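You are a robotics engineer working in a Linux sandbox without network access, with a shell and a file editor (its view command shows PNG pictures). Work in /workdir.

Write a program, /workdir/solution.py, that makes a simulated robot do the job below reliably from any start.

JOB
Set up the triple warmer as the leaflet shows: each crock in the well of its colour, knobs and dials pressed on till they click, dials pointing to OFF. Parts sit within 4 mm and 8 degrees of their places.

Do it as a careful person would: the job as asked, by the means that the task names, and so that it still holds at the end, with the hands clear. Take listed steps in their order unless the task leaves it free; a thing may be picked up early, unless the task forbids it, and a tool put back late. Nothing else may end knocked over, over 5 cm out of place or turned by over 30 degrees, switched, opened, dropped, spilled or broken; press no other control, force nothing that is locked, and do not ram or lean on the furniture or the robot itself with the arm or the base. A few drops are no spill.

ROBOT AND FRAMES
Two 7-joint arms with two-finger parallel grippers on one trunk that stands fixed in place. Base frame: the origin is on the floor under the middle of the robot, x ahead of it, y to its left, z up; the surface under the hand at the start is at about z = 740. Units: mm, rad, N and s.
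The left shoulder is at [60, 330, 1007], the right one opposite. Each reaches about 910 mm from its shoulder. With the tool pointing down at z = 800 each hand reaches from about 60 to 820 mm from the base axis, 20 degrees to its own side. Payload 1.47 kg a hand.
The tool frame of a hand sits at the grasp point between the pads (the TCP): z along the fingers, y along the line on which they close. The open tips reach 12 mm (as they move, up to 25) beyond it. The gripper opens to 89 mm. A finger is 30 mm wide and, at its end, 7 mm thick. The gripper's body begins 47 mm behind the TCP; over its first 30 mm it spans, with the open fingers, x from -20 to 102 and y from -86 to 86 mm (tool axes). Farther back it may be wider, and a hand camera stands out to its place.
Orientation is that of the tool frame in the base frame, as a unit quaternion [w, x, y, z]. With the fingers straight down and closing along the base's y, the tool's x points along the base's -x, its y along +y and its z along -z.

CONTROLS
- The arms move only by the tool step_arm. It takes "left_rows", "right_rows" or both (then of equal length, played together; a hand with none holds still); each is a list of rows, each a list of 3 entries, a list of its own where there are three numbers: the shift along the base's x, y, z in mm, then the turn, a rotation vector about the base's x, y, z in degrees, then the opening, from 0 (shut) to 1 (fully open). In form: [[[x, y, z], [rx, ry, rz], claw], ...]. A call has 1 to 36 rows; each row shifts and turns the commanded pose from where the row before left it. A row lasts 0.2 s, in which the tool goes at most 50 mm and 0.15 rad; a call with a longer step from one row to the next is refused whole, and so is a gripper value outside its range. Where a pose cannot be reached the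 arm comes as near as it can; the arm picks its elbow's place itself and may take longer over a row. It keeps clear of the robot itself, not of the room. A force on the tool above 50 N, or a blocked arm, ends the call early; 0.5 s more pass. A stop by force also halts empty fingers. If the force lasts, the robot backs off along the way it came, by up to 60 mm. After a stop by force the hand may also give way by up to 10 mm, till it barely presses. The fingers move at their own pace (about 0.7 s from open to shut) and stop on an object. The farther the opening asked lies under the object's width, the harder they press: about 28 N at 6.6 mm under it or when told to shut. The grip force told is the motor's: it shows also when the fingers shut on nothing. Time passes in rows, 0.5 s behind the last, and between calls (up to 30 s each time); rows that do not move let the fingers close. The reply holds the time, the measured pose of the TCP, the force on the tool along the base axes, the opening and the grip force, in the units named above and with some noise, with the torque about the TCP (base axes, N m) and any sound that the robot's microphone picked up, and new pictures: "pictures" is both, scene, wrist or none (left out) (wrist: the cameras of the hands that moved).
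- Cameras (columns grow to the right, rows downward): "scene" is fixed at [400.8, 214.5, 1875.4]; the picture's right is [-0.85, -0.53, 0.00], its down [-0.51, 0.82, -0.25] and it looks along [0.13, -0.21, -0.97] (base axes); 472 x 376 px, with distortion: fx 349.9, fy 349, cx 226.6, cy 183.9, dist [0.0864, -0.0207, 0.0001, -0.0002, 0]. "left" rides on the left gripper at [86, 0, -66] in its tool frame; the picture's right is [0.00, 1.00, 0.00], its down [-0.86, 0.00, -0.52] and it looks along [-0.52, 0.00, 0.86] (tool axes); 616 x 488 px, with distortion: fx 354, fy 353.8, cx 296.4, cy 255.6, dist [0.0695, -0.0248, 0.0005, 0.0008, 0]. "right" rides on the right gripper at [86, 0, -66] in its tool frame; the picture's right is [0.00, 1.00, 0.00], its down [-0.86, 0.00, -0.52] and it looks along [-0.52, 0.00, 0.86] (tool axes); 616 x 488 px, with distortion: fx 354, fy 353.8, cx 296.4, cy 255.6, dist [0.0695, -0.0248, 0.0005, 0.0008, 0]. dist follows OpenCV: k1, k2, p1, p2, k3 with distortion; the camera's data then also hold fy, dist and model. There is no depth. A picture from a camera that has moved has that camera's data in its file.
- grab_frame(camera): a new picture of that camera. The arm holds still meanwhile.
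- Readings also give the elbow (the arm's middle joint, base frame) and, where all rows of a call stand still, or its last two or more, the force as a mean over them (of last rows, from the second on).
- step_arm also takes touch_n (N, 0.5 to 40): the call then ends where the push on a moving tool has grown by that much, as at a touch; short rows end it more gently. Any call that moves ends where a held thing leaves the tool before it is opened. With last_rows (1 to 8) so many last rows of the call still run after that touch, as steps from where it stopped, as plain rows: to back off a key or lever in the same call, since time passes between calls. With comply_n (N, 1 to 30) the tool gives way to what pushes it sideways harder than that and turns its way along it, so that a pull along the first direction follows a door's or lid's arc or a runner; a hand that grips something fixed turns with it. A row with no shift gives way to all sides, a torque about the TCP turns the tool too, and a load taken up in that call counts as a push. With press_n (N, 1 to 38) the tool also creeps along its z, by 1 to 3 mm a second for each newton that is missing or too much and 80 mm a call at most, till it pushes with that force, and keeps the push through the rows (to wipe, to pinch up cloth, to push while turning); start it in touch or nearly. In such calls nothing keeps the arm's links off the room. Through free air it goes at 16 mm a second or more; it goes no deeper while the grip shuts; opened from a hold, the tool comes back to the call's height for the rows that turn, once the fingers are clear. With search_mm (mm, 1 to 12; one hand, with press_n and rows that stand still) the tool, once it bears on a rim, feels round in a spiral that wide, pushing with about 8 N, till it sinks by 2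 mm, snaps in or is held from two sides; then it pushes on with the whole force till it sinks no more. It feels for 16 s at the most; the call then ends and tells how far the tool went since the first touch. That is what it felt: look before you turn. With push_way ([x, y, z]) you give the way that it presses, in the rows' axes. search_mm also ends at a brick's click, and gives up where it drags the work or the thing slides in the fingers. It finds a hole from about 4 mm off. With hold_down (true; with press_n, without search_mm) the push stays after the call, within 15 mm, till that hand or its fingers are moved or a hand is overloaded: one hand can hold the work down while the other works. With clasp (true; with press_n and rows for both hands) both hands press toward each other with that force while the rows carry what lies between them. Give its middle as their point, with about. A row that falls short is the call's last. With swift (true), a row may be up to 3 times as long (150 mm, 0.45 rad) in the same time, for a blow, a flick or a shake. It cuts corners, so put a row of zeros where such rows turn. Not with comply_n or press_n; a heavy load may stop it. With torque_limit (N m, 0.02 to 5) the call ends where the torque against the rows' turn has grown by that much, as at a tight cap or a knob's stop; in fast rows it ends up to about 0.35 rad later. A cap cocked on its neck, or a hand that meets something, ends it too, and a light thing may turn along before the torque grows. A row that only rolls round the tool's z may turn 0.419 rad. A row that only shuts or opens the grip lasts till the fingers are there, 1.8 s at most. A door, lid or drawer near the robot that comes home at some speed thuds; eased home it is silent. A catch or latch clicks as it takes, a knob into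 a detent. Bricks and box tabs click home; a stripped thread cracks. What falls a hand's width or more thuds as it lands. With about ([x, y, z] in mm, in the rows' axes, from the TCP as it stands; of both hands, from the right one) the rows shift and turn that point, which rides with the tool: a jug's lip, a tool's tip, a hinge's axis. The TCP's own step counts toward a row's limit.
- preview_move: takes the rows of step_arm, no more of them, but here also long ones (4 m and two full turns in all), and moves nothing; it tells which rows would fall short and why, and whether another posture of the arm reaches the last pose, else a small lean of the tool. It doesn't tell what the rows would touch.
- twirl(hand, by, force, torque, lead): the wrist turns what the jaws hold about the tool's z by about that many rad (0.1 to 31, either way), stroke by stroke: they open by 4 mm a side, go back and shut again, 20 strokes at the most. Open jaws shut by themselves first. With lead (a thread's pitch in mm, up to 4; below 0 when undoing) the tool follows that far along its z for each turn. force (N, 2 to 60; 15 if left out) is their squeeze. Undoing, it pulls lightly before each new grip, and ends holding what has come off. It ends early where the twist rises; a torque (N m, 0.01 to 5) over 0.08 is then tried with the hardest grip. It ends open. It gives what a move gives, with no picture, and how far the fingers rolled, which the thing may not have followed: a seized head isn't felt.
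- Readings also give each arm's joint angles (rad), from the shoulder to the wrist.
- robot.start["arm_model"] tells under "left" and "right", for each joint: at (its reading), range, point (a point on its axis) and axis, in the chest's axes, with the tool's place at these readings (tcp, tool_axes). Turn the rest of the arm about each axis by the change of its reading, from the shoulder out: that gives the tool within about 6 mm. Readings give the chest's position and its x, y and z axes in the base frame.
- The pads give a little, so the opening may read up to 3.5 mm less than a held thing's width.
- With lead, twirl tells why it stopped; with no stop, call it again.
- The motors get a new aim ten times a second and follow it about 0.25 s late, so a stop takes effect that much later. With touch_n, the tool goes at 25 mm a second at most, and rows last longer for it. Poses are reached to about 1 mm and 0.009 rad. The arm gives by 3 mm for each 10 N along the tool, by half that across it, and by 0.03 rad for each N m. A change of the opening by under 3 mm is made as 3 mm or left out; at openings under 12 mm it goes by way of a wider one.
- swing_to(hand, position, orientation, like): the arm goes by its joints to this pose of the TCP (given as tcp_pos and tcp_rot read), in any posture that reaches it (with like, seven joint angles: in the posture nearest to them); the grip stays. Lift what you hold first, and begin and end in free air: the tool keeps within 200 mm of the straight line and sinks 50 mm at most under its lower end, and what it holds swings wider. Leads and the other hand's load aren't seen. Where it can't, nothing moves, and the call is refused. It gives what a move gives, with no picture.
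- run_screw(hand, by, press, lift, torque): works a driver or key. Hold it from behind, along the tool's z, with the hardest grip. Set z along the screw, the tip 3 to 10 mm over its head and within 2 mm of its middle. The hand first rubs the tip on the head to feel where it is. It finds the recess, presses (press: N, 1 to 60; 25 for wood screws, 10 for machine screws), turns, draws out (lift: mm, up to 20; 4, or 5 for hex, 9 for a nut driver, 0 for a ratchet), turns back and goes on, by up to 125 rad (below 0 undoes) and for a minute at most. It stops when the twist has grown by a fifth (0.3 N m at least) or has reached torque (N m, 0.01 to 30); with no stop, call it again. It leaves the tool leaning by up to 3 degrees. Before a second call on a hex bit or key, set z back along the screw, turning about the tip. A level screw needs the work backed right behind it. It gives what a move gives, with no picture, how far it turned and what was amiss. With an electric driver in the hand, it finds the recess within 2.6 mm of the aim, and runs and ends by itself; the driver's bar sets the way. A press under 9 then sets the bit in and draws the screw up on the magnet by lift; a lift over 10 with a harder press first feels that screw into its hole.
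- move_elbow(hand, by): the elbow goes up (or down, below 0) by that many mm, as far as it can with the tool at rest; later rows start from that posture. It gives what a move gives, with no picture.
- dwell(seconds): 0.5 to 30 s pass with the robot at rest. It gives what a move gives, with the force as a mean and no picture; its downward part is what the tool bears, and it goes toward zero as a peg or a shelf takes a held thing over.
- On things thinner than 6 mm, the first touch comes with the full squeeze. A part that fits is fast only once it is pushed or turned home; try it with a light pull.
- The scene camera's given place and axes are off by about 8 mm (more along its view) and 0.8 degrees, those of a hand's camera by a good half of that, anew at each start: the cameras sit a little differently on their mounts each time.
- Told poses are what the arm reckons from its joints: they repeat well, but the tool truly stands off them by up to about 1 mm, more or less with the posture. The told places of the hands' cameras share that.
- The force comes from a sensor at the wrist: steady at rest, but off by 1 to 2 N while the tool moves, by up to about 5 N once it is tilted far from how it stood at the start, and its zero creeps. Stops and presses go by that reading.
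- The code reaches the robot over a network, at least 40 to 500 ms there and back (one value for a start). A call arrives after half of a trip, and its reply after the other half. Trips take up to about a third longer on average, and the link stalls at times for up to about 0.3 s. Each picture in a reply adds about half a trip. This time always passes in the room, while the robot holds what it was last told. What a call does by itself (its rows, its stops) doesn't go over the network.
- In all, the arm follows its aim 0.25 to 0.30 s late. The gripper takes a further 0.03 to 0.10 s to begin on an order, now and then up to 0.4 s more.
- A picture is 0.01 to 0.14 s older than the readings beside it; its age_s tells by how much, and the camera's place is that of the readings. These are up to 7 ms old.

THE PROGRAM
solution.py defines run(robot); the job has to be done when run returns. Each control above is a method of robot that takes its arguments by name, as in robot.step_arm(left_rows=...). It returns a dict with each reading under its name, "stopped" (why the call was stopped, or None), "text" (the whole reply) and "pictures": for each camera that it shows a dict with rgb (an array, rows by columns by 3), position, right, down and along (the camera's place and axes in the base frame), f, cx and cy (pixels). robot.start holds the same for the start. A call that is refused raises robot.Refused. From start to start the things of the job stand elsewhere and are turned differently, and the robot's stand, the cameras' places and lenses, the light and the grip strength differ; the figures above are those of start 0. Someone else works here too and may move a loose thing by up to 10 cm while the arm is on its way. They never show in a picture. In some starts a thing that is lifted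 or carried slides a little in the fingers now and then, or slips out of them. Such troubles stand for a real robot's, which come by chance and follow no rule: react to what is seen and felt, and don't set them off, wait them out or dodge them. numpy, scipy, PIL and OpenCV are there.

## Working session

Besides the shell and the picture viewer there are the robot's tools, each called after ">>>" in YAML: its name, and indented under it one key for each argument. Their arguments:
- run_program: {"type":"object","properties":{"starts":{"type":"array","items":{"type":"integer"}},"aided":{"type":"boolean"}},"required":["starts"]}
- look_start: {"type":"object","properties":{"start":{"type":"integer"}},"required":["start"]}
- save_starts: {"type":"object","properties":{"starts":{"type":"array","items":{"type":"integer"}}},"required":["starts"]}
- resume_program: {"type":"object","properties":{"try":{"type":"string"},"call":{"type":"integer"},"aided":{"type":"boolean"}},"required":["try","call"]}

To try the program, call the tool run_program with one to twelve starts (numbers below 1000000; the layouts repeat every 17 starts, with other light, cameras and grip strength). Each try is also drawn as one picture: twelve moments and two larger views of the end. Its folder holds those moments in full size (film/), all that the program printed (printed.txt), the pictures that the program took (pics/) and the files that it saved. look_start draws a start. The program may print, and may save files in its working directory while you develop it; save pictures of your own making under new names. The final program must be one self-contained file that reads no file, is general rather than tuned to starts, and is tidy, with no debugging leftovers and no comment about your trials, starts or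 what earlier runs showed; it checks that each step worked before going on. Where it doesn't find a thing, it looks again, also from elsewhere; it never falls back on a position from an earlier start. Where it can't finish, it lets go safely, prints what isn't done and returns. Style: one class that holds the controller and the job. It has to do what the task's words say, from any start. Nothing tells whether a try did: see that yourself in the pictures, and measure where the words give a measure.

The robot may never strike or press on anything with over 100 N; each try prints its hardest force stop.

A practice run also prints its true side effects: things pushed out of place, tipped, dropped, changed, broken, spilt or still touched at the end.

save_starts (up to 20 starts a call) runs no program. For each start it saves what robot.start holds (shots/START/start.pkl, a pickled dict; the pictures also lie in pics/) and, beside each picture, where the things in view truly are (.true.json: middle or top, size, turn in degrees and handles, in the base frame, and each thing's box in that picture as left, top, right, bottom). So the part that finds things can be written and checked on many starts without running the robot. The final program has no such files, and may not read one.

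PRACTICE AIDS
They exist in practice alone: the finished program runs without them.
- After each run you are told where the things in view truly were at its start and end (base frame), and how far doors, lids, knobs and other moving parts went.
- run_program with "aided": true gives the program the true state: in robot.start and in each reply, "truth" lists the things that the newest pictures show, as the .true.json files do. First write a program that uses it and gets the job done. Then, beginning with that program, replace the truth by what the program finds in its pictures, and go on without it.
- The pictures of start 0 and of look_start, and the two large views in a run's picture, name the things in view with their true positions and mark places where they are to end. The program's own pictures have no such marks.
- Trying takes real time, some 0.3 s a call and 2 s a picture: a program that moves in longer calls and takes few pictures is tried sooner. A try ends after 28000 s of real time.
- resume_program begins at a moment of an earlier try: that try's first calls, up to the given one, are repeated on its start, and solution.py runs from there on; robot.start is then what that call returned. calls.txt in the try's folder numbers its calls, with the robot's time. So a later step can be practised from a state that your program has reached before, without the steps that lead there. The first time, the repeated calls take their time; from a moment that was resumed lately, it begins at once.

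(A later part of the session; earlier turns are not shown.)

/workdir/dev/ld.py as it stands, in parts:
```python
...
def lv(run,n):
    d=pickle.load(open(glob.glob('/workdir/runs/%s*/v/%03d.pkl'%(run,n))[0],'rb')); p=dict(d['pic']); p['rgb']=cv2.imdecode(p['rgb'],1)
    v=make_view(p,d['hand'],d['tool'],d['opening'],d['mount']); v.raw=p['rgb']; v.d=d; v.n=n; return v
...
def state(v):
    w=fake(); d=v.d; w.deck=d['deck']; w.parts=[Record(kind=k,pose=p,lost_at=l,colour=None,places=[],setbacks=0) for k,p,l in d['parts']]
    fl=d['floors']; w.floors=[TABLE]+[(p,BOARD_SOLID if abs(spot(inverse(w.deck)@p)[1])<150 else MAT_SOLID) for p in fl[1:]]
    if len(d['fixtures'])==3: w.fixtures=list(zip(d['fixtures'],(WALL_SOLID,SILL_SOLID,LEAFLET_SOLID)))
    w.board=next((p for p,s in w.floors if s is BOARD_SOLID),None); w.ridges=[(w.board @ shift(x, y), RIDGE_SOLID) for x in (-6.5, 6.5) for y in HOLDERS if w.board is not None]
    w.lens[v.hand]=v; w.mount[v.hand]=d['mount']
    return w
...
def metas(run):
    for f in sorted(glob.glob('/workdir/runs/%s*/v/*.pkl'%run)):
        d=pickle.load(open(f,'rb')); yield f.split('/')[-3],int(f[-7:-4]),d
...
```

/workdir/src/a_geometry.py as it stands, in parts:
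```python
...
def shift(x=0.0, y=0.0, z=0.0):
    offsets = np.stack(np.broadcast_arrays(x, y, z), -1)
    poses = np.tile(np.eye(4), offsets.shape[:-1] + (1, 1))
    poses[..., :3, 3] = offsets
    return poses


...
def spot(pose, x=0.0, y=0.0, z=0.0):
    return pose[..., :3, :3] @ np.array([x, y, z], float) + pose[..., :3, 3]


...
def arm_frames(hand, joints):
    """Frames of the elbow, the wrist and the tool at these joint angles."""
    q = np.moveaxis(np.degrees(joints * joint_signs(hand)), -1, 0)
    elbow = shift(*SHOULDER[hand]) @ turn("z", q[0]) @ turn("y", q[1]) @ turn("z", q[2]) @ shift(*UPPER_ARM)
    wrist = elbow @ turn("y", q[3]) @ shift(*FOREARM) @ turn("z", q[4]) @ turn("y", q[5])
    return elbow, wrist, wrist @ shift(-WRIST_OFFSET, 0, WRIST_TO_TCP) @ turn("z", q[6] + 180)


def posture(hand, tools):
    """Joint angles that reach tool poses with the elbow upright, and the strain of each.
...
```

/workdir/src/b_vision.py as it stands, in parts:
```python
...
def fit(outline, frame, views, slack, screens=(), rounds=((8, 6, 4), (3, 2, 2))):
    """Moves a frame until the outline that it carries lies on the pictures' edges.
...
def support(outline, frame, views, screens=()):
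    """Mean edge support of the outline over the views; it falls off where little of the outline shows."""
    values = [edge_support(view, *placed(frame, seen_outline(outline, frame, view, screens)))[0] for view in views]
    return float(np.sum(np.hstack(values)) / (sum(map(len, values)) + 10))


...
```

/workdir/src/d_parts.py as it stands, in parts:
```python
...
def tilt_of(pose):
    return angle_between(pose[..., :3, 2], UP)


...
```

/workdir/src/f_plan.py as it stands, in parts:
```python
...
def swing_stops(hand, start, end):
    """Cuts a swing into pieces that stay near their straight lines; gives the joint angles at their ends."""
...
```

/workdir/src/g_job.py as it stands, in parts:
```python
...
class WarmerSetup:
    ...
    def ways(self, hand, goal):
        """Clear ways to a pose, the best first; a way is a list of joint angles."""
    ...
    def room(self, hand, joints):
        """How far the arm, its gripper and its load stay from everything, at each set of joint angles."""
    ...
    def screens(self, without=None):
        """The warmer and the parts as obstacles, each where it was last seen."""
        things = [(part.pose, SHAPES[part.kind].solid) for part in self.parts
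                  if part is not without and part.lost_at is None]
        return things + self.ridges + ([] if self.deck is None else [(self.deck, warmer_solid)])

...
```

```bash
cd /workdir; grep -n "track_deck\|find_deck" runs/020_start1/log.txt | awk '{y=$7; gsub("<","",$6); if (p=="" || (y-p)^2>4) print; p=y}' | cut -c1-130; sed -n 478,530p runs/020_start1/log.txt | grep -v "touch_n" | cut -c1-170 | tail -32
```

```text
132:620 #401 track_deck view144 -> 505.6 -7.9 807.5 t0.0 h0> 0.04 cpu0.0
481:!! track_deck the warmer isn't where it was
492:1994 #1283 track_deck view386 -> 499.4 -47.3 807.4 t0.0 h-2> -1.54 cpu0.0
494:!! track_deck the warmer isn't where it was
505:2038 #1312 track_deck view395 -> 499.4 -47.9 807.5 t0.0 h-2> -1.52 cpu0.0
507:!! track_deck the warmer isn't where it was
518:2082 #1341 track_deck view404 -> 500.1 -47.1 807.9 t0.0 h-2> -1.67 cpu0.0
520:!! track_deck the warmer isn't where it was
1994 #1283 track_deck view386 ->  <499.4 -47.3 807.4 t0.0 h-2> -1.54 cpu0.0
1997 #1285 see_load view387 ->  held [ -0.2  -0.  -59.1] lean -0.2 roll -0.5 spin 0.1 cpu0.0
!! track_deck the warmer isn't where it was
2000 #1288 see_load view388 ->  held [  0.1   0.3 -59.3] lean -0.3 roll -0.4 spin 0.1 cpu0.0
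2008 #1292 set_down <533.1 -403.0 808.5 t180.0 h-1> ->   cpu0.3
2008 #1292 put_back  ->   cpu0.3
2015 #1299 find_deck_again  ->   cpu2.0
2022 #1303 locate cup<533.1 -402.3 749.2 t0.0 h-1> -> True  cpu0.4
2022 #1303 plan_seating cup<533.1 -402.3 749.2 t0.0 h-1> cup -> move(right c0.1 lean0 w34 sp14 pick<533.1 -402.3 808.4 t180.0 h-91> put<435.4 -106.9 841.1 t180.0 h73>)  c
2028 #1306 confirm cup<533.1 -402.4 749.2 t0.1 h-1> view394 ->   cpu0.0
2035 #1310 pick_up cup<533.1 -402.4 749.2 t0.1 h-1> move(right c0.1 lean0 w34 sp14 pick<533.1 -402.3 808.4 t180.0 h-91> put<435.4 -106.9 841.1 t180.0 h73>) ->   cpu0.1
2038 #1312 see_load view395 ->  held [  0.4  -0.3 -59.4] lean 0.1 roll 0.1 spin 90.0 cpu0.0
2038 #1312 track_deck view395 ->  <499.4 -47.9 807.5 t0.0 h-2> -1.52 cpu0.0
2041 #1314 see_load view396 ->  held [  0.7  -0.7 -59.5] lean 0.1 roll 0.1 spin 90.0 cpu0.0
!! track_deck the warmer isn't where it was
2045 #1317 see_load view397 ->  held [  0.1   0.5 -59.1] lean 0.2 roll -0.2 spin 90.0 cpu0.0
2054 #1321 set_down <533.1 -402.3 808.4 t180.0 h-91> ->   cpu0.4
2054 #1321 put_back  ->   cpu0.4
2061 #1328 find_deck_again  ->   cpu1.9
2068 #1332 locate cup<533.8 -402.3 749.2 t0.0 h-2> -> True  cpu0.4
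2068 #1332 plan_seating cup<533.8 -402.3 749.2 t0.0 h-2> cup -> move(right c0.1 lean0 w34 sp14 pick<533.8 -402.3 808.4 t180.0 h-92> put<435.1 -106.9 841.1 t180.0 h73>)  c
2071 #1335 confirm cup<533.6 -402.1 749.2 t0.1 h-2> view403 ->   cpu0.0
2078 #1339 pick_up cup<533.6 -402.1 749.2 t0.1 h-2> move(right c0.1 lean0 w34 sp14 pick<533.8 -402.3 808.4 t180.0 h-92> put<435.1 -106.9 841.1 t180.0 h73>) ->   cpu0.1
2082 #1341 see_load view404 ->  held [  0.5  -0.7 -59.9] lean -0.1 roll -0.1 spin 90.0 cpu0.0
2082 #1341 track_deck view404 ->  <500.1 -47.1 807.9 t0.0 h-2> -1.67 cpu0.0
2084 #1343 see_load view405 ->  held [  0.7  -0.6 -59.7] lean -0.0 roll -0.1 spin 90.0 cpu0.0
!! track_deck the warmer isn't where it was
2089 #1346 see_load view406 ->  held [ -0.3   1.  -60. ] lean 0.1 roll -0.6 spin 90.0 cpu0.0
2097 #1350 set_down <533.8 -402.3 808.4 t180.0 h-92> ->   cpu0.3
2097 #1350 put_back  ->   cpu0.3
2106 #1357 find_deck_again  ->   cpu2.0
cpu 230.895028203
```

```bash
cd /workdir; cat > dev/q24.py <<'E'
exec(open('dev/ld.py').read())
run=sys.argv[1]
for r,n,d in metas(run):
    if int(sys.argv[2])<=d['call']<=int(sys.argv[3]):
        t=[t for t in d['truth'] if 'warmer' in t['name']]
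        print(n,d['call'],d['hand'],spot(d['tool']).round(),t and (t[0]['centre'],t[0]['yaw']))
E
python dev/q24.py 020_start1 1140 1262 | awk '{k=$0; sub(/.*\] \(/,"",k); if(k!=p){print l; print}; p=k; l=$0}'; sed -n 440,478p runs/020_start1/log.txt | cut -c1-200 | grep -v confirm
```

```text
351 1140 left [516. 108. 902.] []
351 1140 left [516. 108. 902.] []
352 1146 left [516. 108. 934.] []
352 1146 left [516. 108. 934.] []
353 1149 left [528. 117. 948.] []
353 1149 left [528. 117. 948.] []
354 1156 left [522. 120. 933.] []
354 1156 left [522. 120. 933.] []
355 1160 right [ 425. -218.  897.] []
355 1160 right [ 425. -218.  897.] []
356 1162 right [ 406. -226.  897.] []
356 1162 right [ 406. -226.  897.] []
357 1164 right [ 428. -220.  897.] []
357 1164 right [ 428. -220.  897.] []
358 1168 left [ 385. -204.  841.] []
358 1168 left [ 385. -204.  841.] []
359 1175 left [486. 312. 846.] []
359 1175 left [486. 312. 846.] []
360 1182 left [526. 318. 901.] []
360 1182 left [526. 318. 901.] []
361 1184 left [506. 298. 901.] []
361 1184 left [506. 298. 901.] []
362 1186 left [499. 325. 901.] []
362 1186 left [499. 325. 901.] []
363 1189 left [497. 314. 844.] []
363 1189 left [497. 314. 844.] []
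364 1195 left [497. 391. 845.] []
364 1195 left [497. 391. 845.] []
365 1202 left [526. 398. 902.] []
365 1202 left [526. 398. 902.] []
366 1204 left [507. 377. 902.] []
366 1204 left [507. 377. 902.] []
367 1206 left [500. 405. 903.] []
367 1206 left [500. 405. 903.] []
368 1209 left [495. 393. 842.] []
368 1209 left [495. 393. 842.] []
369 1215 left [477. 274. 845.] []
369 1215 left [477. 274. 845.] []
370 1222 left [507. 268. 902.] []
370 1222 left [507. 268. 902.] []
371 1224 left [486. 288. 902.] []
371 1224 left [486. 288. 902.] []
372 1226 left [480. 261. 902.] []
372 1226 left [480. 261. 902.] []
373 1232 right [471. 273. 844.] []
373 1232 right [471. 273. 844.] []
374 1239 right [ 538. -396.  863.] []
374 1239 right [ 538. -396.  863.] []
375 1246 right [ 527. -392.  915.] []
375 1246 right [ 527. -392.  915.] []
376 1248 right [ 554. -413.  887.] []
376 1248 right [ 554. -413.  887.] []
377 1251 right [ 533. -404.  879.] []
377 1251 right [ 533. -404.  879.] []
378 1257 right [442. -67. 913.] []
378 1257 right [442. -67. 913.] []
379 1259 right [ 533. -404.  879.] []
   #1152 step_arm {'press_n': 12, 'comply_n': 2} <527.4 116.5 898.1 t172.3 h28> F [-2.1 -0.7 10.1] op 0.0  
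   #1153 step_arm {'press_n': 20, 'comply_n': 2} <527.6 116.2 897.9 t172.6 h28> F [-2.2  0.  18.3] op 0.0  
   #1154 step_arm {'press_n': 28, 'comply_n': 2} <528.0 116.9 896.5 t174.0 h28> F [-2.5  0.3 26. ] op 0.0  ['heard: snap']
1792 #1155 press_home red knob ->   cpu0.3
1792 #1156 track_deck view354 ->  <505.6 -7.3 809.0 t0.0 h-0> -0.02 cpu0.1
   sits_in [view354] True [ 0.4  1.   0.   0.   0.  89.8] 0.59
1792 #1156 check_seated red knob -> True  cpu0.2
1804 #1164 locate cup<439.7 -216.8 766.6 t94.9 h-29> -> True  cpu0.8
1804 #1164 plan_seating cup<439.7 -216.8 766.6 t94.9 h-29> cup ->   cpu0.0
1804 #1164 plan_relay cup<439.7 -216.8 766.6 t94.9 h-29> -> move(left c1.8 lean-90 w34 sp14 pick<384.9 -203.8 780.1 t175.1 h-13> put<486.6 312.7 787.0 t180.0 h0>)  cpu1.9
1822 #1172 pick_up cup<440.0 -216.2 766.7 t94.9 h-30> move(left c1.8 lean-90 w34 sp14 pick<384.9 -203.8 780.1 t175.1 h-13> put<486.6 312.7 787.0 t180.0 h0>) ->   cpu0.4
1826 #1175 see_load view359 ->  held [ 55.9   0.3 -17.7] lean -89.8 roll 0.1 spin -95.9 cpu0.0
1833 #1179 set_down <486.6 312.7 787.0 t180.0 h0> ->   cpu0.5
1843 #1186 locate cup<541.5 314.1 767.3 t89.7 h-104> -> True  cpu0.6
1843 #1186 plan_seating cup<541.5 314.1 767.3 t89.7 h-104> cup ->   cpu0.0
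1843 #1186 plan_relay cup<541.5 314.1 767.3 t89.7 h-104> -> move(left c0.3 lean-100 w34 sp14 pick<496.3 314.2 783.1 t169.7 h-0> put<496.3 392.7 784.3 t170.0 h0>)  cpu1.6
1855 #1193 pick_up cup<541.4 314.2 767.4 t89.6 h-105> move(left c0.3 lean-100 w34 sp14 pick<496.3 314.2 783.1 t169.7 h-0> put<496.3 392.7 784.3 t170.0 h0>) ->   cpu0.1
1857 #1195 see_load view364 ->  held [47.3  0.5 -6.2] lean -100.2 roll 0.2 spin -8.7 cpu0.0
1865 #1199 set_down <496.3 392.7 784.3 t170.0 h0> ->   cpu0.1
1874 #1206 locate cup<540.3 393.3 767.2 t89.9 h-166> -> True  cpu0.7
1874 #1206 plan_seating cup<540.3 393.3 767.2 t89.9 h-166> cup ->   cpu0.0
1874 #1206 plan_relay cup<540.3 393.3 767.2 t89.9 h-166> -> move(left c0.3 lean-100 w34 sp14 pick<495.0 393.4 782.8 t169.9 h-0> put<476.3 272.7 784.3 t170.0 h0>)  cpu1.5
1887 #1213 pick_up cup<540.5 393.4 767.3 t89.9 h-170> move(left c0.3 lean-100 w34 sp14 pick<495.0 393.4 782.8 t169.9 h-0> put<476.3 272.7 784.3 t170.0 h0>) ->   cpu0.1
1889 #1215 see_load view369 ->  held [48.5  1.3 -6.2] lean -100.2 roll -0.6 spin 0.4 cpu0.0
1897 #1219 set_down <476.3 272.7 784.3 t170.0 h0> ->   cpu0.1
1906 #1226 locate cup<520.7 272.0 767.3 t90.6 h10> -> True  cpu0.6
1906 #1226 plan_seating cup<520.7 272.0 767.3 t90.6 h10> cup ->   cpu0.0
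1906 #1226 plan_relay cup<520.7 272.0 767.3 t90.6 h10> -> move(right c3.4 lean-60 w34 sp14 pick<470.7 272.7 783.9 t149.4 h-1> put<537.7 -394.9 804.0 t128.0 h60>)  cpu1.1
1928 #1236 pick_up cup<521.0 271.3 767.1 t90.7 h9> move(right c3.4 lean-60 w34 sp14 pick<470.7 272.7 783.9 t149.4 h-1> put<537.7 -394.9 804.0 t128.0 h60>) ->   cpu0.5
1932 #1239 see_load view374 ->  held [ 33.4  -0.7 -39.9] lean -60.6 roll 0.2 spin -179.8 cpu0.0
   #1241 step_arm {'touch_n': 3} <538.5 -393.7 801.7 t127.3 h60> F [0.4 1.  0.8] op 32.6 stopped in row 8 (right hand): the force on the tool changed 
1940 #1243 set_down <537.7 -394.9 804.0 t128.0 h60> ->   cpu0.5
1946 #1248 locate cup<533.0 -403.3 749.1 t0.0 h-1> -> True  cpu0.5
1946 #1248 plan_seating cup<533.0 -403.3 749.1 t0.0 h-1> cup -> move(right c0.2 lean0 w34 sp14 pick<533.0 -403.3 808.3 t180.0 h-1> put<443.0 -67.3 843.2 t180.0 h30>)  cpu0.3
```

```bash
cd /workdir; cat > dev/q25.py <<'E'
exec(open('dev/ld.py').read())
run='020_start1'; a=lv(run,354).d['deck']; b=lv(run,395).d['deck']
for n in range(354,380):
    v=lv(run,n); w=state(v); sc=w.screens()[:-1]
    print(n,v.d['call'],v.hand,spot(v.tool).round(),['%.2f'%support(deck_outline,fit(deck_outline,d,[v],(1,1,1,.01,.01,.3),sc,((3,2),)),[v],sc) for d in (a,b)])
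E
python dev/q25.py; sed -n '1156,1262p' runs/020_start1/calls.txt | awk '{printf "%s:%s:%s ",$1,$2,substr($4,1,2)}'
```

```text
354 1156 left [522. 120. 933.] ['0.85', '0.01']
355 1160 right [ 425. -218.  897.] ['0.72', '0.04']
356 1162 right [ 406. -226.  897.] ['0.75', '0.12']
357 1164 right [ 428. -220.  897.] ['0.64', '0.05']
358 1168 left [ 385. -204.  841.] ['0.69', '-0.02']
359 1175 left [486. 312. 846.] ['0.37', '0.00']
360 1182 left [526. 318. 901.] ['0.73', '0.40']
361 1184 left [506. 298. 901.] ['0.00', '0.00']
362 1186 left [499. 325. 901.] ['0.56', '-0.06']
363 1189 left [497. 314. 844.] ['0.46', '0.00']
364 1195 left [497. 391. 845.] ['0.00', '0.00']
365 1202 left [526. 398. 902.] ['0.68', '0.36']
366 1204 left [507. 377. 902.] ['0.00', '0.00']
367 1206 left [500. 405. 903.] ['0.67', '0.03']
368 1209 left [495. 393. 842.] ['0.00', '0.00']
369 1215 left [477. 274. 845.] ['0.67', '0.12']
370 1222 left [507. 268. 902.] ['0.76', '0.18']
371 1224 left [486. 288. 902.] ['0.73', '0.02']
372 1226 left [480. 261. 902.] ['0.46', '0.00']
373 1232 right [471. 273. 844.] ['0.73', '0.00']
374 1239 right [ 538. -396.  863.] ['0.00', '0.00']
375 1246 right [ 527. -392.  915.] ['0.00', '0.00']
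376 1248 right [ 554. -413.  887.] ['0.01', '0.75']
377 1251 right [ 533. -404.  879.] ['0.00', '0.55']
378 1257 right [442. -67. 913.] ['0.03', '0.44']
379 1259 right [ 533. -404.  879.] ['0.00', '0.56']
1156:1792.1:gr 1157:1793.5:st 1158:1795.7:sw 1159:1797.6:sw 1160:1797.7:gr 1161:1799.5:sw 1162:1799.6:gr 1163:1804.2:sw 1164:1804.3:gr 1165:1809.8:sw 1166:1813.3:sw 1167:1815.3:st 1168:1815.4:gr 1169:1816.2:st 1170:1818.8:st 1171:1820.4:st 1172:1822.1:st 1173:1824.5:sw 1174:1825.8:sw 1175:1825.9:gr 1176:1828.6:st 1177:1830.6:st 1178:1831.6:st 1179:1833.2:st 1180:1834.4:st 1181:1836.3:sw 1182:1836.4:gr 1183:1838.8:sw 1184:1838.9:gr 1185:1842.8:sw 1186:1842.9:gr 1187:1847.4:sw 1188:1848.6:st 1189:1848.7:gr 1190:1849.6:st 1191:1852.2:st 1192:1853.7:st 1193:1855.3:st 1194:1857.1:sw 1195:1857.2:gr 1196:1860.7:st 1197:1862.5:st 1198:1863.5:st 1199:1865.1:st 1200:1866.3:st 1201:1868.0:sw 1202:1868.1:gr 1203:1870.4:sw 1204:1870.5:gr 1205:1874.4:sw 1206:1874.5:gr 1207:1879.0:sw 1208:1880.2:st 1209:1880.3:gr 1210:1881.3:st 1211:1884.1:st 1212:1885.3:st 1213:1886.9:st 1214:1888.8:sw 1215:1888.8:gr 1216:1892.3:st 1217:1894.2:st 1218:1895.2:st 1219:1896.8:st 1220:1898.2:st 1221:1899.9:sw 1222:1900.0:gr 1223:1902.3:sw 1224:1902.4:gr 1225:1906.3:sw 1226:1906.4:gr 1227:1910.2:sw 1228:1915.7:sw 1229:1917.8:sw 1230:1920.0:sw 1231:1921.2:st 1232:1921.2:gr 1233:1922.1:st 1234:1924.9:st 1235:1925.9:st 1236:1927.5:st 1237:1931.6:sw 1238:1932.5:sw 1239:1932.6:gr 1240:1935.3:st 1241:1937.7:st 1242:1938.7:st 1243:1940.3:st 1244:1941.5:st 1245:1943.3:sw 1246:1943.4:gr 1247:1945.8:sw 1248:1945.9:gr 1249:1947.7:sw 1250:1948.9:st 1251:1949.0:gr 1252:1949.9:st 1253:1952.9:st 1254:1954.1:st 1255:1955.9:st 1256:1957.7:sw 1257:1957.8:gr 1258:1959.8:sw 1259:1959.8:gr 1260:1962.9:st 1261:1965.2:st 1262:1966.3:st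 
```

```bash
cd /workdir; cat > dev/q26.py <<'E'
exec(open('dev/ld.py').read())
run='020_start1'; v=lv(run,373); u=lv(run,374); w=state(v)
k,p,s=u.d['load']; cup=[q for q in w.parts if q.kind=='cup'][0]
w.load=Record(part=cup,pose=p); 
start=shift(z=60)@shift(470.7,272.7,783.9)@shift(*-spot(v.tool))@v.tool
j0=posture('right',start)[0]; w.readings['right_joint angles']=j0; w.readings['right_opening']=33
print(j0,posture('right',u.tool))
for q in w.parts: print(q.kind,spot(q.pose).round(),round(tilt_of(q.pose)),q.lost_at)
for way in list(w.ways('right',u.tool))[:2]:
    print('way',[spot(arm_frames('right',j)[2]).round() for j in way],[len(swing_stops('right',a,b)) for a,b in zip([j0]+way,way)])
    path=np.vstack([np.linspace(a,b,12) for a,b in zip([j0]+way,way)]); print(w.room('right',path).round()); print(spot(arm_frames('right',path)[2]).round().T)
E
python dev/q26.py; ls runs/020_start1/film runs/020_start1/pics | head -30; grep -n "REFUSED" runs/020_start1/log.txt | cut -c1-200
```

```text
[ 1.09  0.89  0.    1.19 -0.61  0.91  1.45] (array([ 0.18,  0.61,  0.  ,  1.64, -0.65,  1.58, -0.64]), array(0.))
crock [518. 113. 763.] 0 None
crock [516.   9. 802.] 43 None
crock [371. 353. 750.] 0 None
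lid [517. 113. 831.] 0 None
lid [ 522. -273.  749.] 0 None
lid [ 396. -452.  749.] 12 None
rest [ 686. -569.  741.] 89 None
rest [ 538. -110.  811.] 91 None
rest [417. -61. 809.] 90 None
dial [ 436. -127.  809.] 0 None
dial [436. 113. 809.] 0 None
dial [436.  -7. 809.] 0 None
knob [ 502. -554.  766.] 112 None
cup [521. 272. 767.] 91 None
knob [518. 113. 845.] 0 None
knob [392.  72. 751.] 76 None
way [array([ 538., -396.,  950.]), array([ 538., -396.,  863.])] [1, 1]
[-48. -31.  -3.   0.  23.  17.  20.  40.  40.  40.  40.  40.  40.  40.  40.  40.  40.  40.  40.  40.  40.  40.  40.  40.]
[[ 471.  515.  552.  581.  601.  614.  619.  616.  605.  589.  566.  538.  538.  539.  539.  540.  540.  540.  540.  540.  540.  539.  539.  538.]
 [ 273.  214.  152.   88.   22.  -45. -110. -174. -235. -293. -347. -396. -396. -396. -396. -396. -396. -396. -396. -396. -396. -396. -396. -396.]
 [ 844.  849.  854.  861.  869.  878.  887.  898.  910.  922.  936.  950.  950.  942.  934.  926.  919.  911.  903.  895.  887.  879.  871.  863.]]
way [array([ 538., -396., 1020.]), array([ 538., -396.,  863.])] [1, 1]
[-48. -31.  -0.  14.  28.  40.  40.  40.  40.  40.  40.  40.  40.  40.  40.  40.  40.  40.  40.  40.  40.  40.  40.  40.]
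[[ 471.  517.  555.  585.  606.  619.  624.  620.  610.  592.  568.  538.  538.  540.  542.  543.  544.  545.  545.  544.  543.  542.  540.  538.]
 [ 273.  215.  153.   88.   22.  -45. -111. -175. -237. -294. -348. -396. -396. -396. -396. -396. -396. -396. -396. -396. -396. -396. -396. -396.]
 [ 844.  856.  869.  882.  897.  913.  929.  946.  963.  982. 1001. 1020. 1020. 1006.  992.  978.  963.  949.  935.  920.  906.  892.  878.  863.]]
runs/020_start1/film:
00_0s.png
01_50s.png
02_99s.png
03_194s.png
04_306s.png
05_473s.png
06_767s.png
07_947s.png
08_1169s.png
09_1441s.png
10_1773s.png
11_2109s.png

runs/020_start1/pics:
000_left.json
000_left.png
000_right.json
000_right.png
000_scene.json
000_scene.png
006_left.json
006_left.png
012_right.json
012_right.png
014_right.json
014_right.png
017_right.json
017_right.png
021_right.json
```

```bash
cd /workdir; wc -l src/*.py; cat build.sh; ls dev; ls -d */ | head -50
```

```text
   247 src/a_geometry.py
   228 src/b_vision.py
    69 src/c_models.py
   298 src/d_parts.py
   117 src/e_scene.py
   132 src/f_plan.py
   856 src/g_job.py
  1947 total
cd /workdir; cat src/*.py > solution.py; [ "$1" = final ] || cat dev/tail.py >> solution.py; (cd /tmp && python -c "
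import sys; sys.dont_write_bytecode=True; sys.path.insert(0,'/workdir'); import solution")
a.jpg
a.png
an.py
b.jpg
base.py
c.jpg
cal_003_start1.npy
cal_004_start3.npy
drop.py
drop.sh
e1.py
e2.py
e3.py
e4.py
e5.py
ed.py
g1.py
g2.py
g3.py
geo.py
kin.py
ld.py
lg.sh
ns.py
opt.py
q1.py
q10.py
q11.py
q12.py
q13.py
q14.py
q15.py
q16.py
q17.py
q18.py
q19.py
q2.py
q20.py
q21.py
q22.py
q23.py
q24.py
q25.py
q26.py
q3.py
q4.py
q5.py
q6.py
q7.py
q8.py
q9.py
res.sh
s0.jpg
s1.jpg
sheet.py
sheet_left0.jpg
sheet_left1.jpg
sheet_right0.jpg
sheet_right1.jpg
sheet_scene0.jpg
sheet_scene1.jpg
show.py
survey.py
sv.py
t1.py
t2.py
t3.py
t4.py
t5.py
t6.py
t7.py
t8.py
tail.py
truths.txt
w_003_start1.npy
w_004_start3.npy
dev/
pics/
runs/
s/
shots/
src/
start0/
v/
```

```bash
cd /workdir; cat src/f_plan.py
```

```text
# ---------------------------------------------------------------------------------------------
# Grips and seats
# ---------------------------------------------------------------------------------------------

# Where a part can be gripped, the best site first: a frame whose y is the line of closing, and the width there.
GRIP_SITES = {
    "rest": [(shift(z=72), 54), (shift(z=15), 30), (shift(z=44) @ turn("z", 90), 6)],
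    "dial": [(shift(z=11), 31), (shift(z=7), 31), (shift(z=9) @ turn("x", 90), 18)],
    "crock": [(shift(0, 43.5, 64), 16), (shift(0, -43.5, 64), 16)],
    "lid": [(shift(z=23.5), 12.8)],
    "knob": [(shift(z=22.5), 30), (shift(z=5.5), 20.8), (shift(z=13.5) @ turn("x", 90), 27)],
    "cup": [(shift(z=48), 34), (shift(z=31), 34), (shift(z=31) @ turn("x", 90), 62)]}
SPINS = turn("z", np.arange(0, 360, 15.0))
NUDGES = shift(*np.vstack([[0, 0, 0], spot(SPINS[::4], 2.5)]).T)
STEEPEST_TOOL = 81

# Per kind, in the leaflet's order: what carries it, its foot's x and z there, and how far it slides in.
SEATING = {"rest": ("deck", SLOT_X, -20, 22), "dial": ("deck", SHAFT_X, 0, 12), "crock": ("deck", WELL_X, -46, 46),
           "lid": ("crock", 0, 68, 7), "knob": ("lid", 0, 14, 14), "cup": ("deck", POCKET[0], -25, 25)}
PRESSED_ON = ("dial", "knob")
LEVEL = {"rest": 1.5, "dial": 6, "crock": 2, "lid": 2, "knob": 7, "cup": 4}
RELAY_TILTS = {"rest": [(90, -90)], "crock": [(0,)], "lid": [(0,)], "dial": [(0, 12, -12), (90, -90)],
               "knob": [(0, 12, -12), (85, -85, 112, -112)], "cup": [(0, 8, -8), (90, -90)]}


def list_seats():
    """All seats in the order of work; in each step the one farthest from its parts comes first."""
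    seats = []
    for kind, (base, x, z, entry) in SEATING.items():
        colours = [None] if kind == "cup" else list(STATIONS)[::1 if base != "deck" else -1]
        for colour in colours:
            carrier = next((seat for seat in seats if (seat.kind, seat.colour) == (base, colour)), None)
            y = 0 if carrier else STATIONS.get(colour, POCKET[1])
            seats.append(Record(kind=kind, colour=colour, name=" ".join(filter(None, (colour, kind))), carrier=carrier,
                                offset=shift(x, y, z) @ turn("z", 90 * (kind == "dial")), entry=entry,
                                part=None, hand=None, clicked=False, presses=0, done=False))
    return seats


@functools.cache
def grips_of(kind):
    """Families of grips: tool poses in the part's frame that share a site and a lean about the closing axis."""
    families = []
    nips = [(1.3, 0), (1.2, 13.8), (1.2, -13.8), (3, 12), (3, -12)] * (kind == "rest")
    depth, aside = np.array(list(itertools.product((4, 6, 8.5, 13), (-7, 0, 7))) + nips).T
    costs = (np.maximum(12 - np.minimum(depth, 15 - np.abs(aside)), 0) / 8) ** 2 + 0.01 * np.abs(aside)
    for (rank, (site, width)), lean in itertools.product(enumerate(GRIP_SITES[kind]), range(-180, 180, 10)):
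        tools = site @ turn("y", -lean) @ POINT_DOWN @ shift(aside, 0, depth - tip_reach(width))
        balls = gripper_balls(width + 4)
        free = clearance(carry(tools, balls[:, :3]), balls[:, 3], [(np.eye(4), SHAPES[kind].solid)]) > 1.2
        if free.any():
            families.append(Record(site=site, width=width, lean=lean, tools=tools[free],
                                   costs=costs[free] + ((lean / 16) ** 2 if kind == "crock" else 0.5 * rank ** 2)))
    return families


def way_out(tools):
    """The direction nearest to up in which the fingers slide off what they hold."""
    closing = tools[..., :3, 1]
    return unit(UP - closing[..., 2:] * closing)


def lifted(tools, height, way=None):
    return shift(*np.moveaxis(height * (way_out(tools) if way is None else way), -1, 0)) @ tools


def padded_gripper(*openings):
    return np.vstack([finger_balls(opening) for opening in openings] + [GRIPPER_BODY + [0, 0, 0, 5]])


def efforts(hand, tools, lift, balls, floors, obstacles, bound=np.inf, way=None):
    """Cost of coming to each tool pose from above, or along another way.

    It is infinite where the arm can't do it, and where it exceeds the bound.
    """
    tilt, roll = angle_between(tools[..., :3, 2], -UP), np.abs(tools[..., 2, 1])
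    costs = np.where((tilt < STEEPEST_TOOL) & (roll < 0.52), 0.5 * (tilt / 35) ** 2 + 12 * np.maximum(roll - 0.15, 0), np.inf)
    joints = np.zeros((2,) + costs.shape + (7,))
    for level, height in enumerate((0, lift)):
        live = costs < bound
        joints[level][live], strain = posture(hand, lifted(tools[live], height, way))
        costs[live] += 0.5 * strain
    costs[np.ptp(joints, axis=0).max(-1) > 0.9] = np.inf
    for solids, heights, wanted in ((floors, [0], 4.5), (obstacles, [0, 0.25 * lift, 0.6 * lift], 9.0)):
        live = costs < bound
        gaps = np.min([clearance(carry(lifted(tools[live], height, way), balls[:, :3]), balls[:, 3], solids, wanted)
                       for height in heights], 0)
        costs[live] += np.where(gaps > 1, 1.5 * (1 - gaps / wanted) ** 2, np.inf)
    live = costs < bound
    gaps = clearance(*arm_balls(hand, joints[0][live]), obstacles)
    costs[live] += np.where(gaps > 8, (1 - gaps / 30) ** 2, np.inf)
    return np.where(costs < bound, costs, np.inf)


def viewpoints(targets, distance, yaws, tilts, aims):
    """Tool poses from which the camera sees the targets, at an angle aim off the tool's axis."""
    yaw, tilt, aim = np.array(list(itertools.product(yaws, tilts, aims))).T
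    back = shift(distance * np.sin(np.radians(aim)), 0, -distance * np.cos(np.radians(aim))) @ shift(*-CAMERA_AT)
    tools = shift(*np.reshape(targets, (-1, 3)).T)[:, None] @ turn("z", yaw) @ turn("y", -tilt) @ POINT_DOWN @ back
    return tools.reshape(-1, 4, 4)


def nearest_hand(place):
    return min(HANDS, key=lambda hand: np.linalg.norm(SHOULDER[hand] - place))


def parked(hand):
    return shift(330, 330 * SIDE[hand], 1090) @ turn("y", -10) @ POINT_DOWN


def raised(hand, joints):
    """Postures above this one: with the tool drawn up to two heights, if that can be, and with the shoulder raised."""
    tool, postures = arm_frames(hand, joints)[2], []
    inward = unit((SHOULDER[hand] - spot(tool)) * [1, 1, 0])
    options = shift(*(np.array([0, 30, 60, 100, 150, -40, -80])[:, None] * inward).T) @ tool
    for rise, level in ((20, 950), (60, 1020)):
        options[:, 2, 3] = max(tool[2, 3] + rise, level)
        drawn_up, strain = posture(hand, options)
        postures += list(drawn_up[np.isfinite(strain)][:1])
    return postures + [joints - [0, 0.4, 0, 0, 0, 0, 0]]


def swing_stops(hand, start, end):
    """Cuts a swing into pieces that stay near their straight lines; gives the joint angles at their ends."""
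    places = spot(arm_frames(hand, np.linspace(start, end, 15))[2])
    stray = np.linalg.norm(places[:, None] - np.linspace(places[0], places[-1], 40), axis=2).min(1).max()
    if stray < 160 and places[:, 2].min() > places[[0, -1], 2].min() - 35:
        return [end]
    middle = (start + end) / 2
    return swing_stops(hand, start, middle) + swing_stops(hand, middle, end)
```

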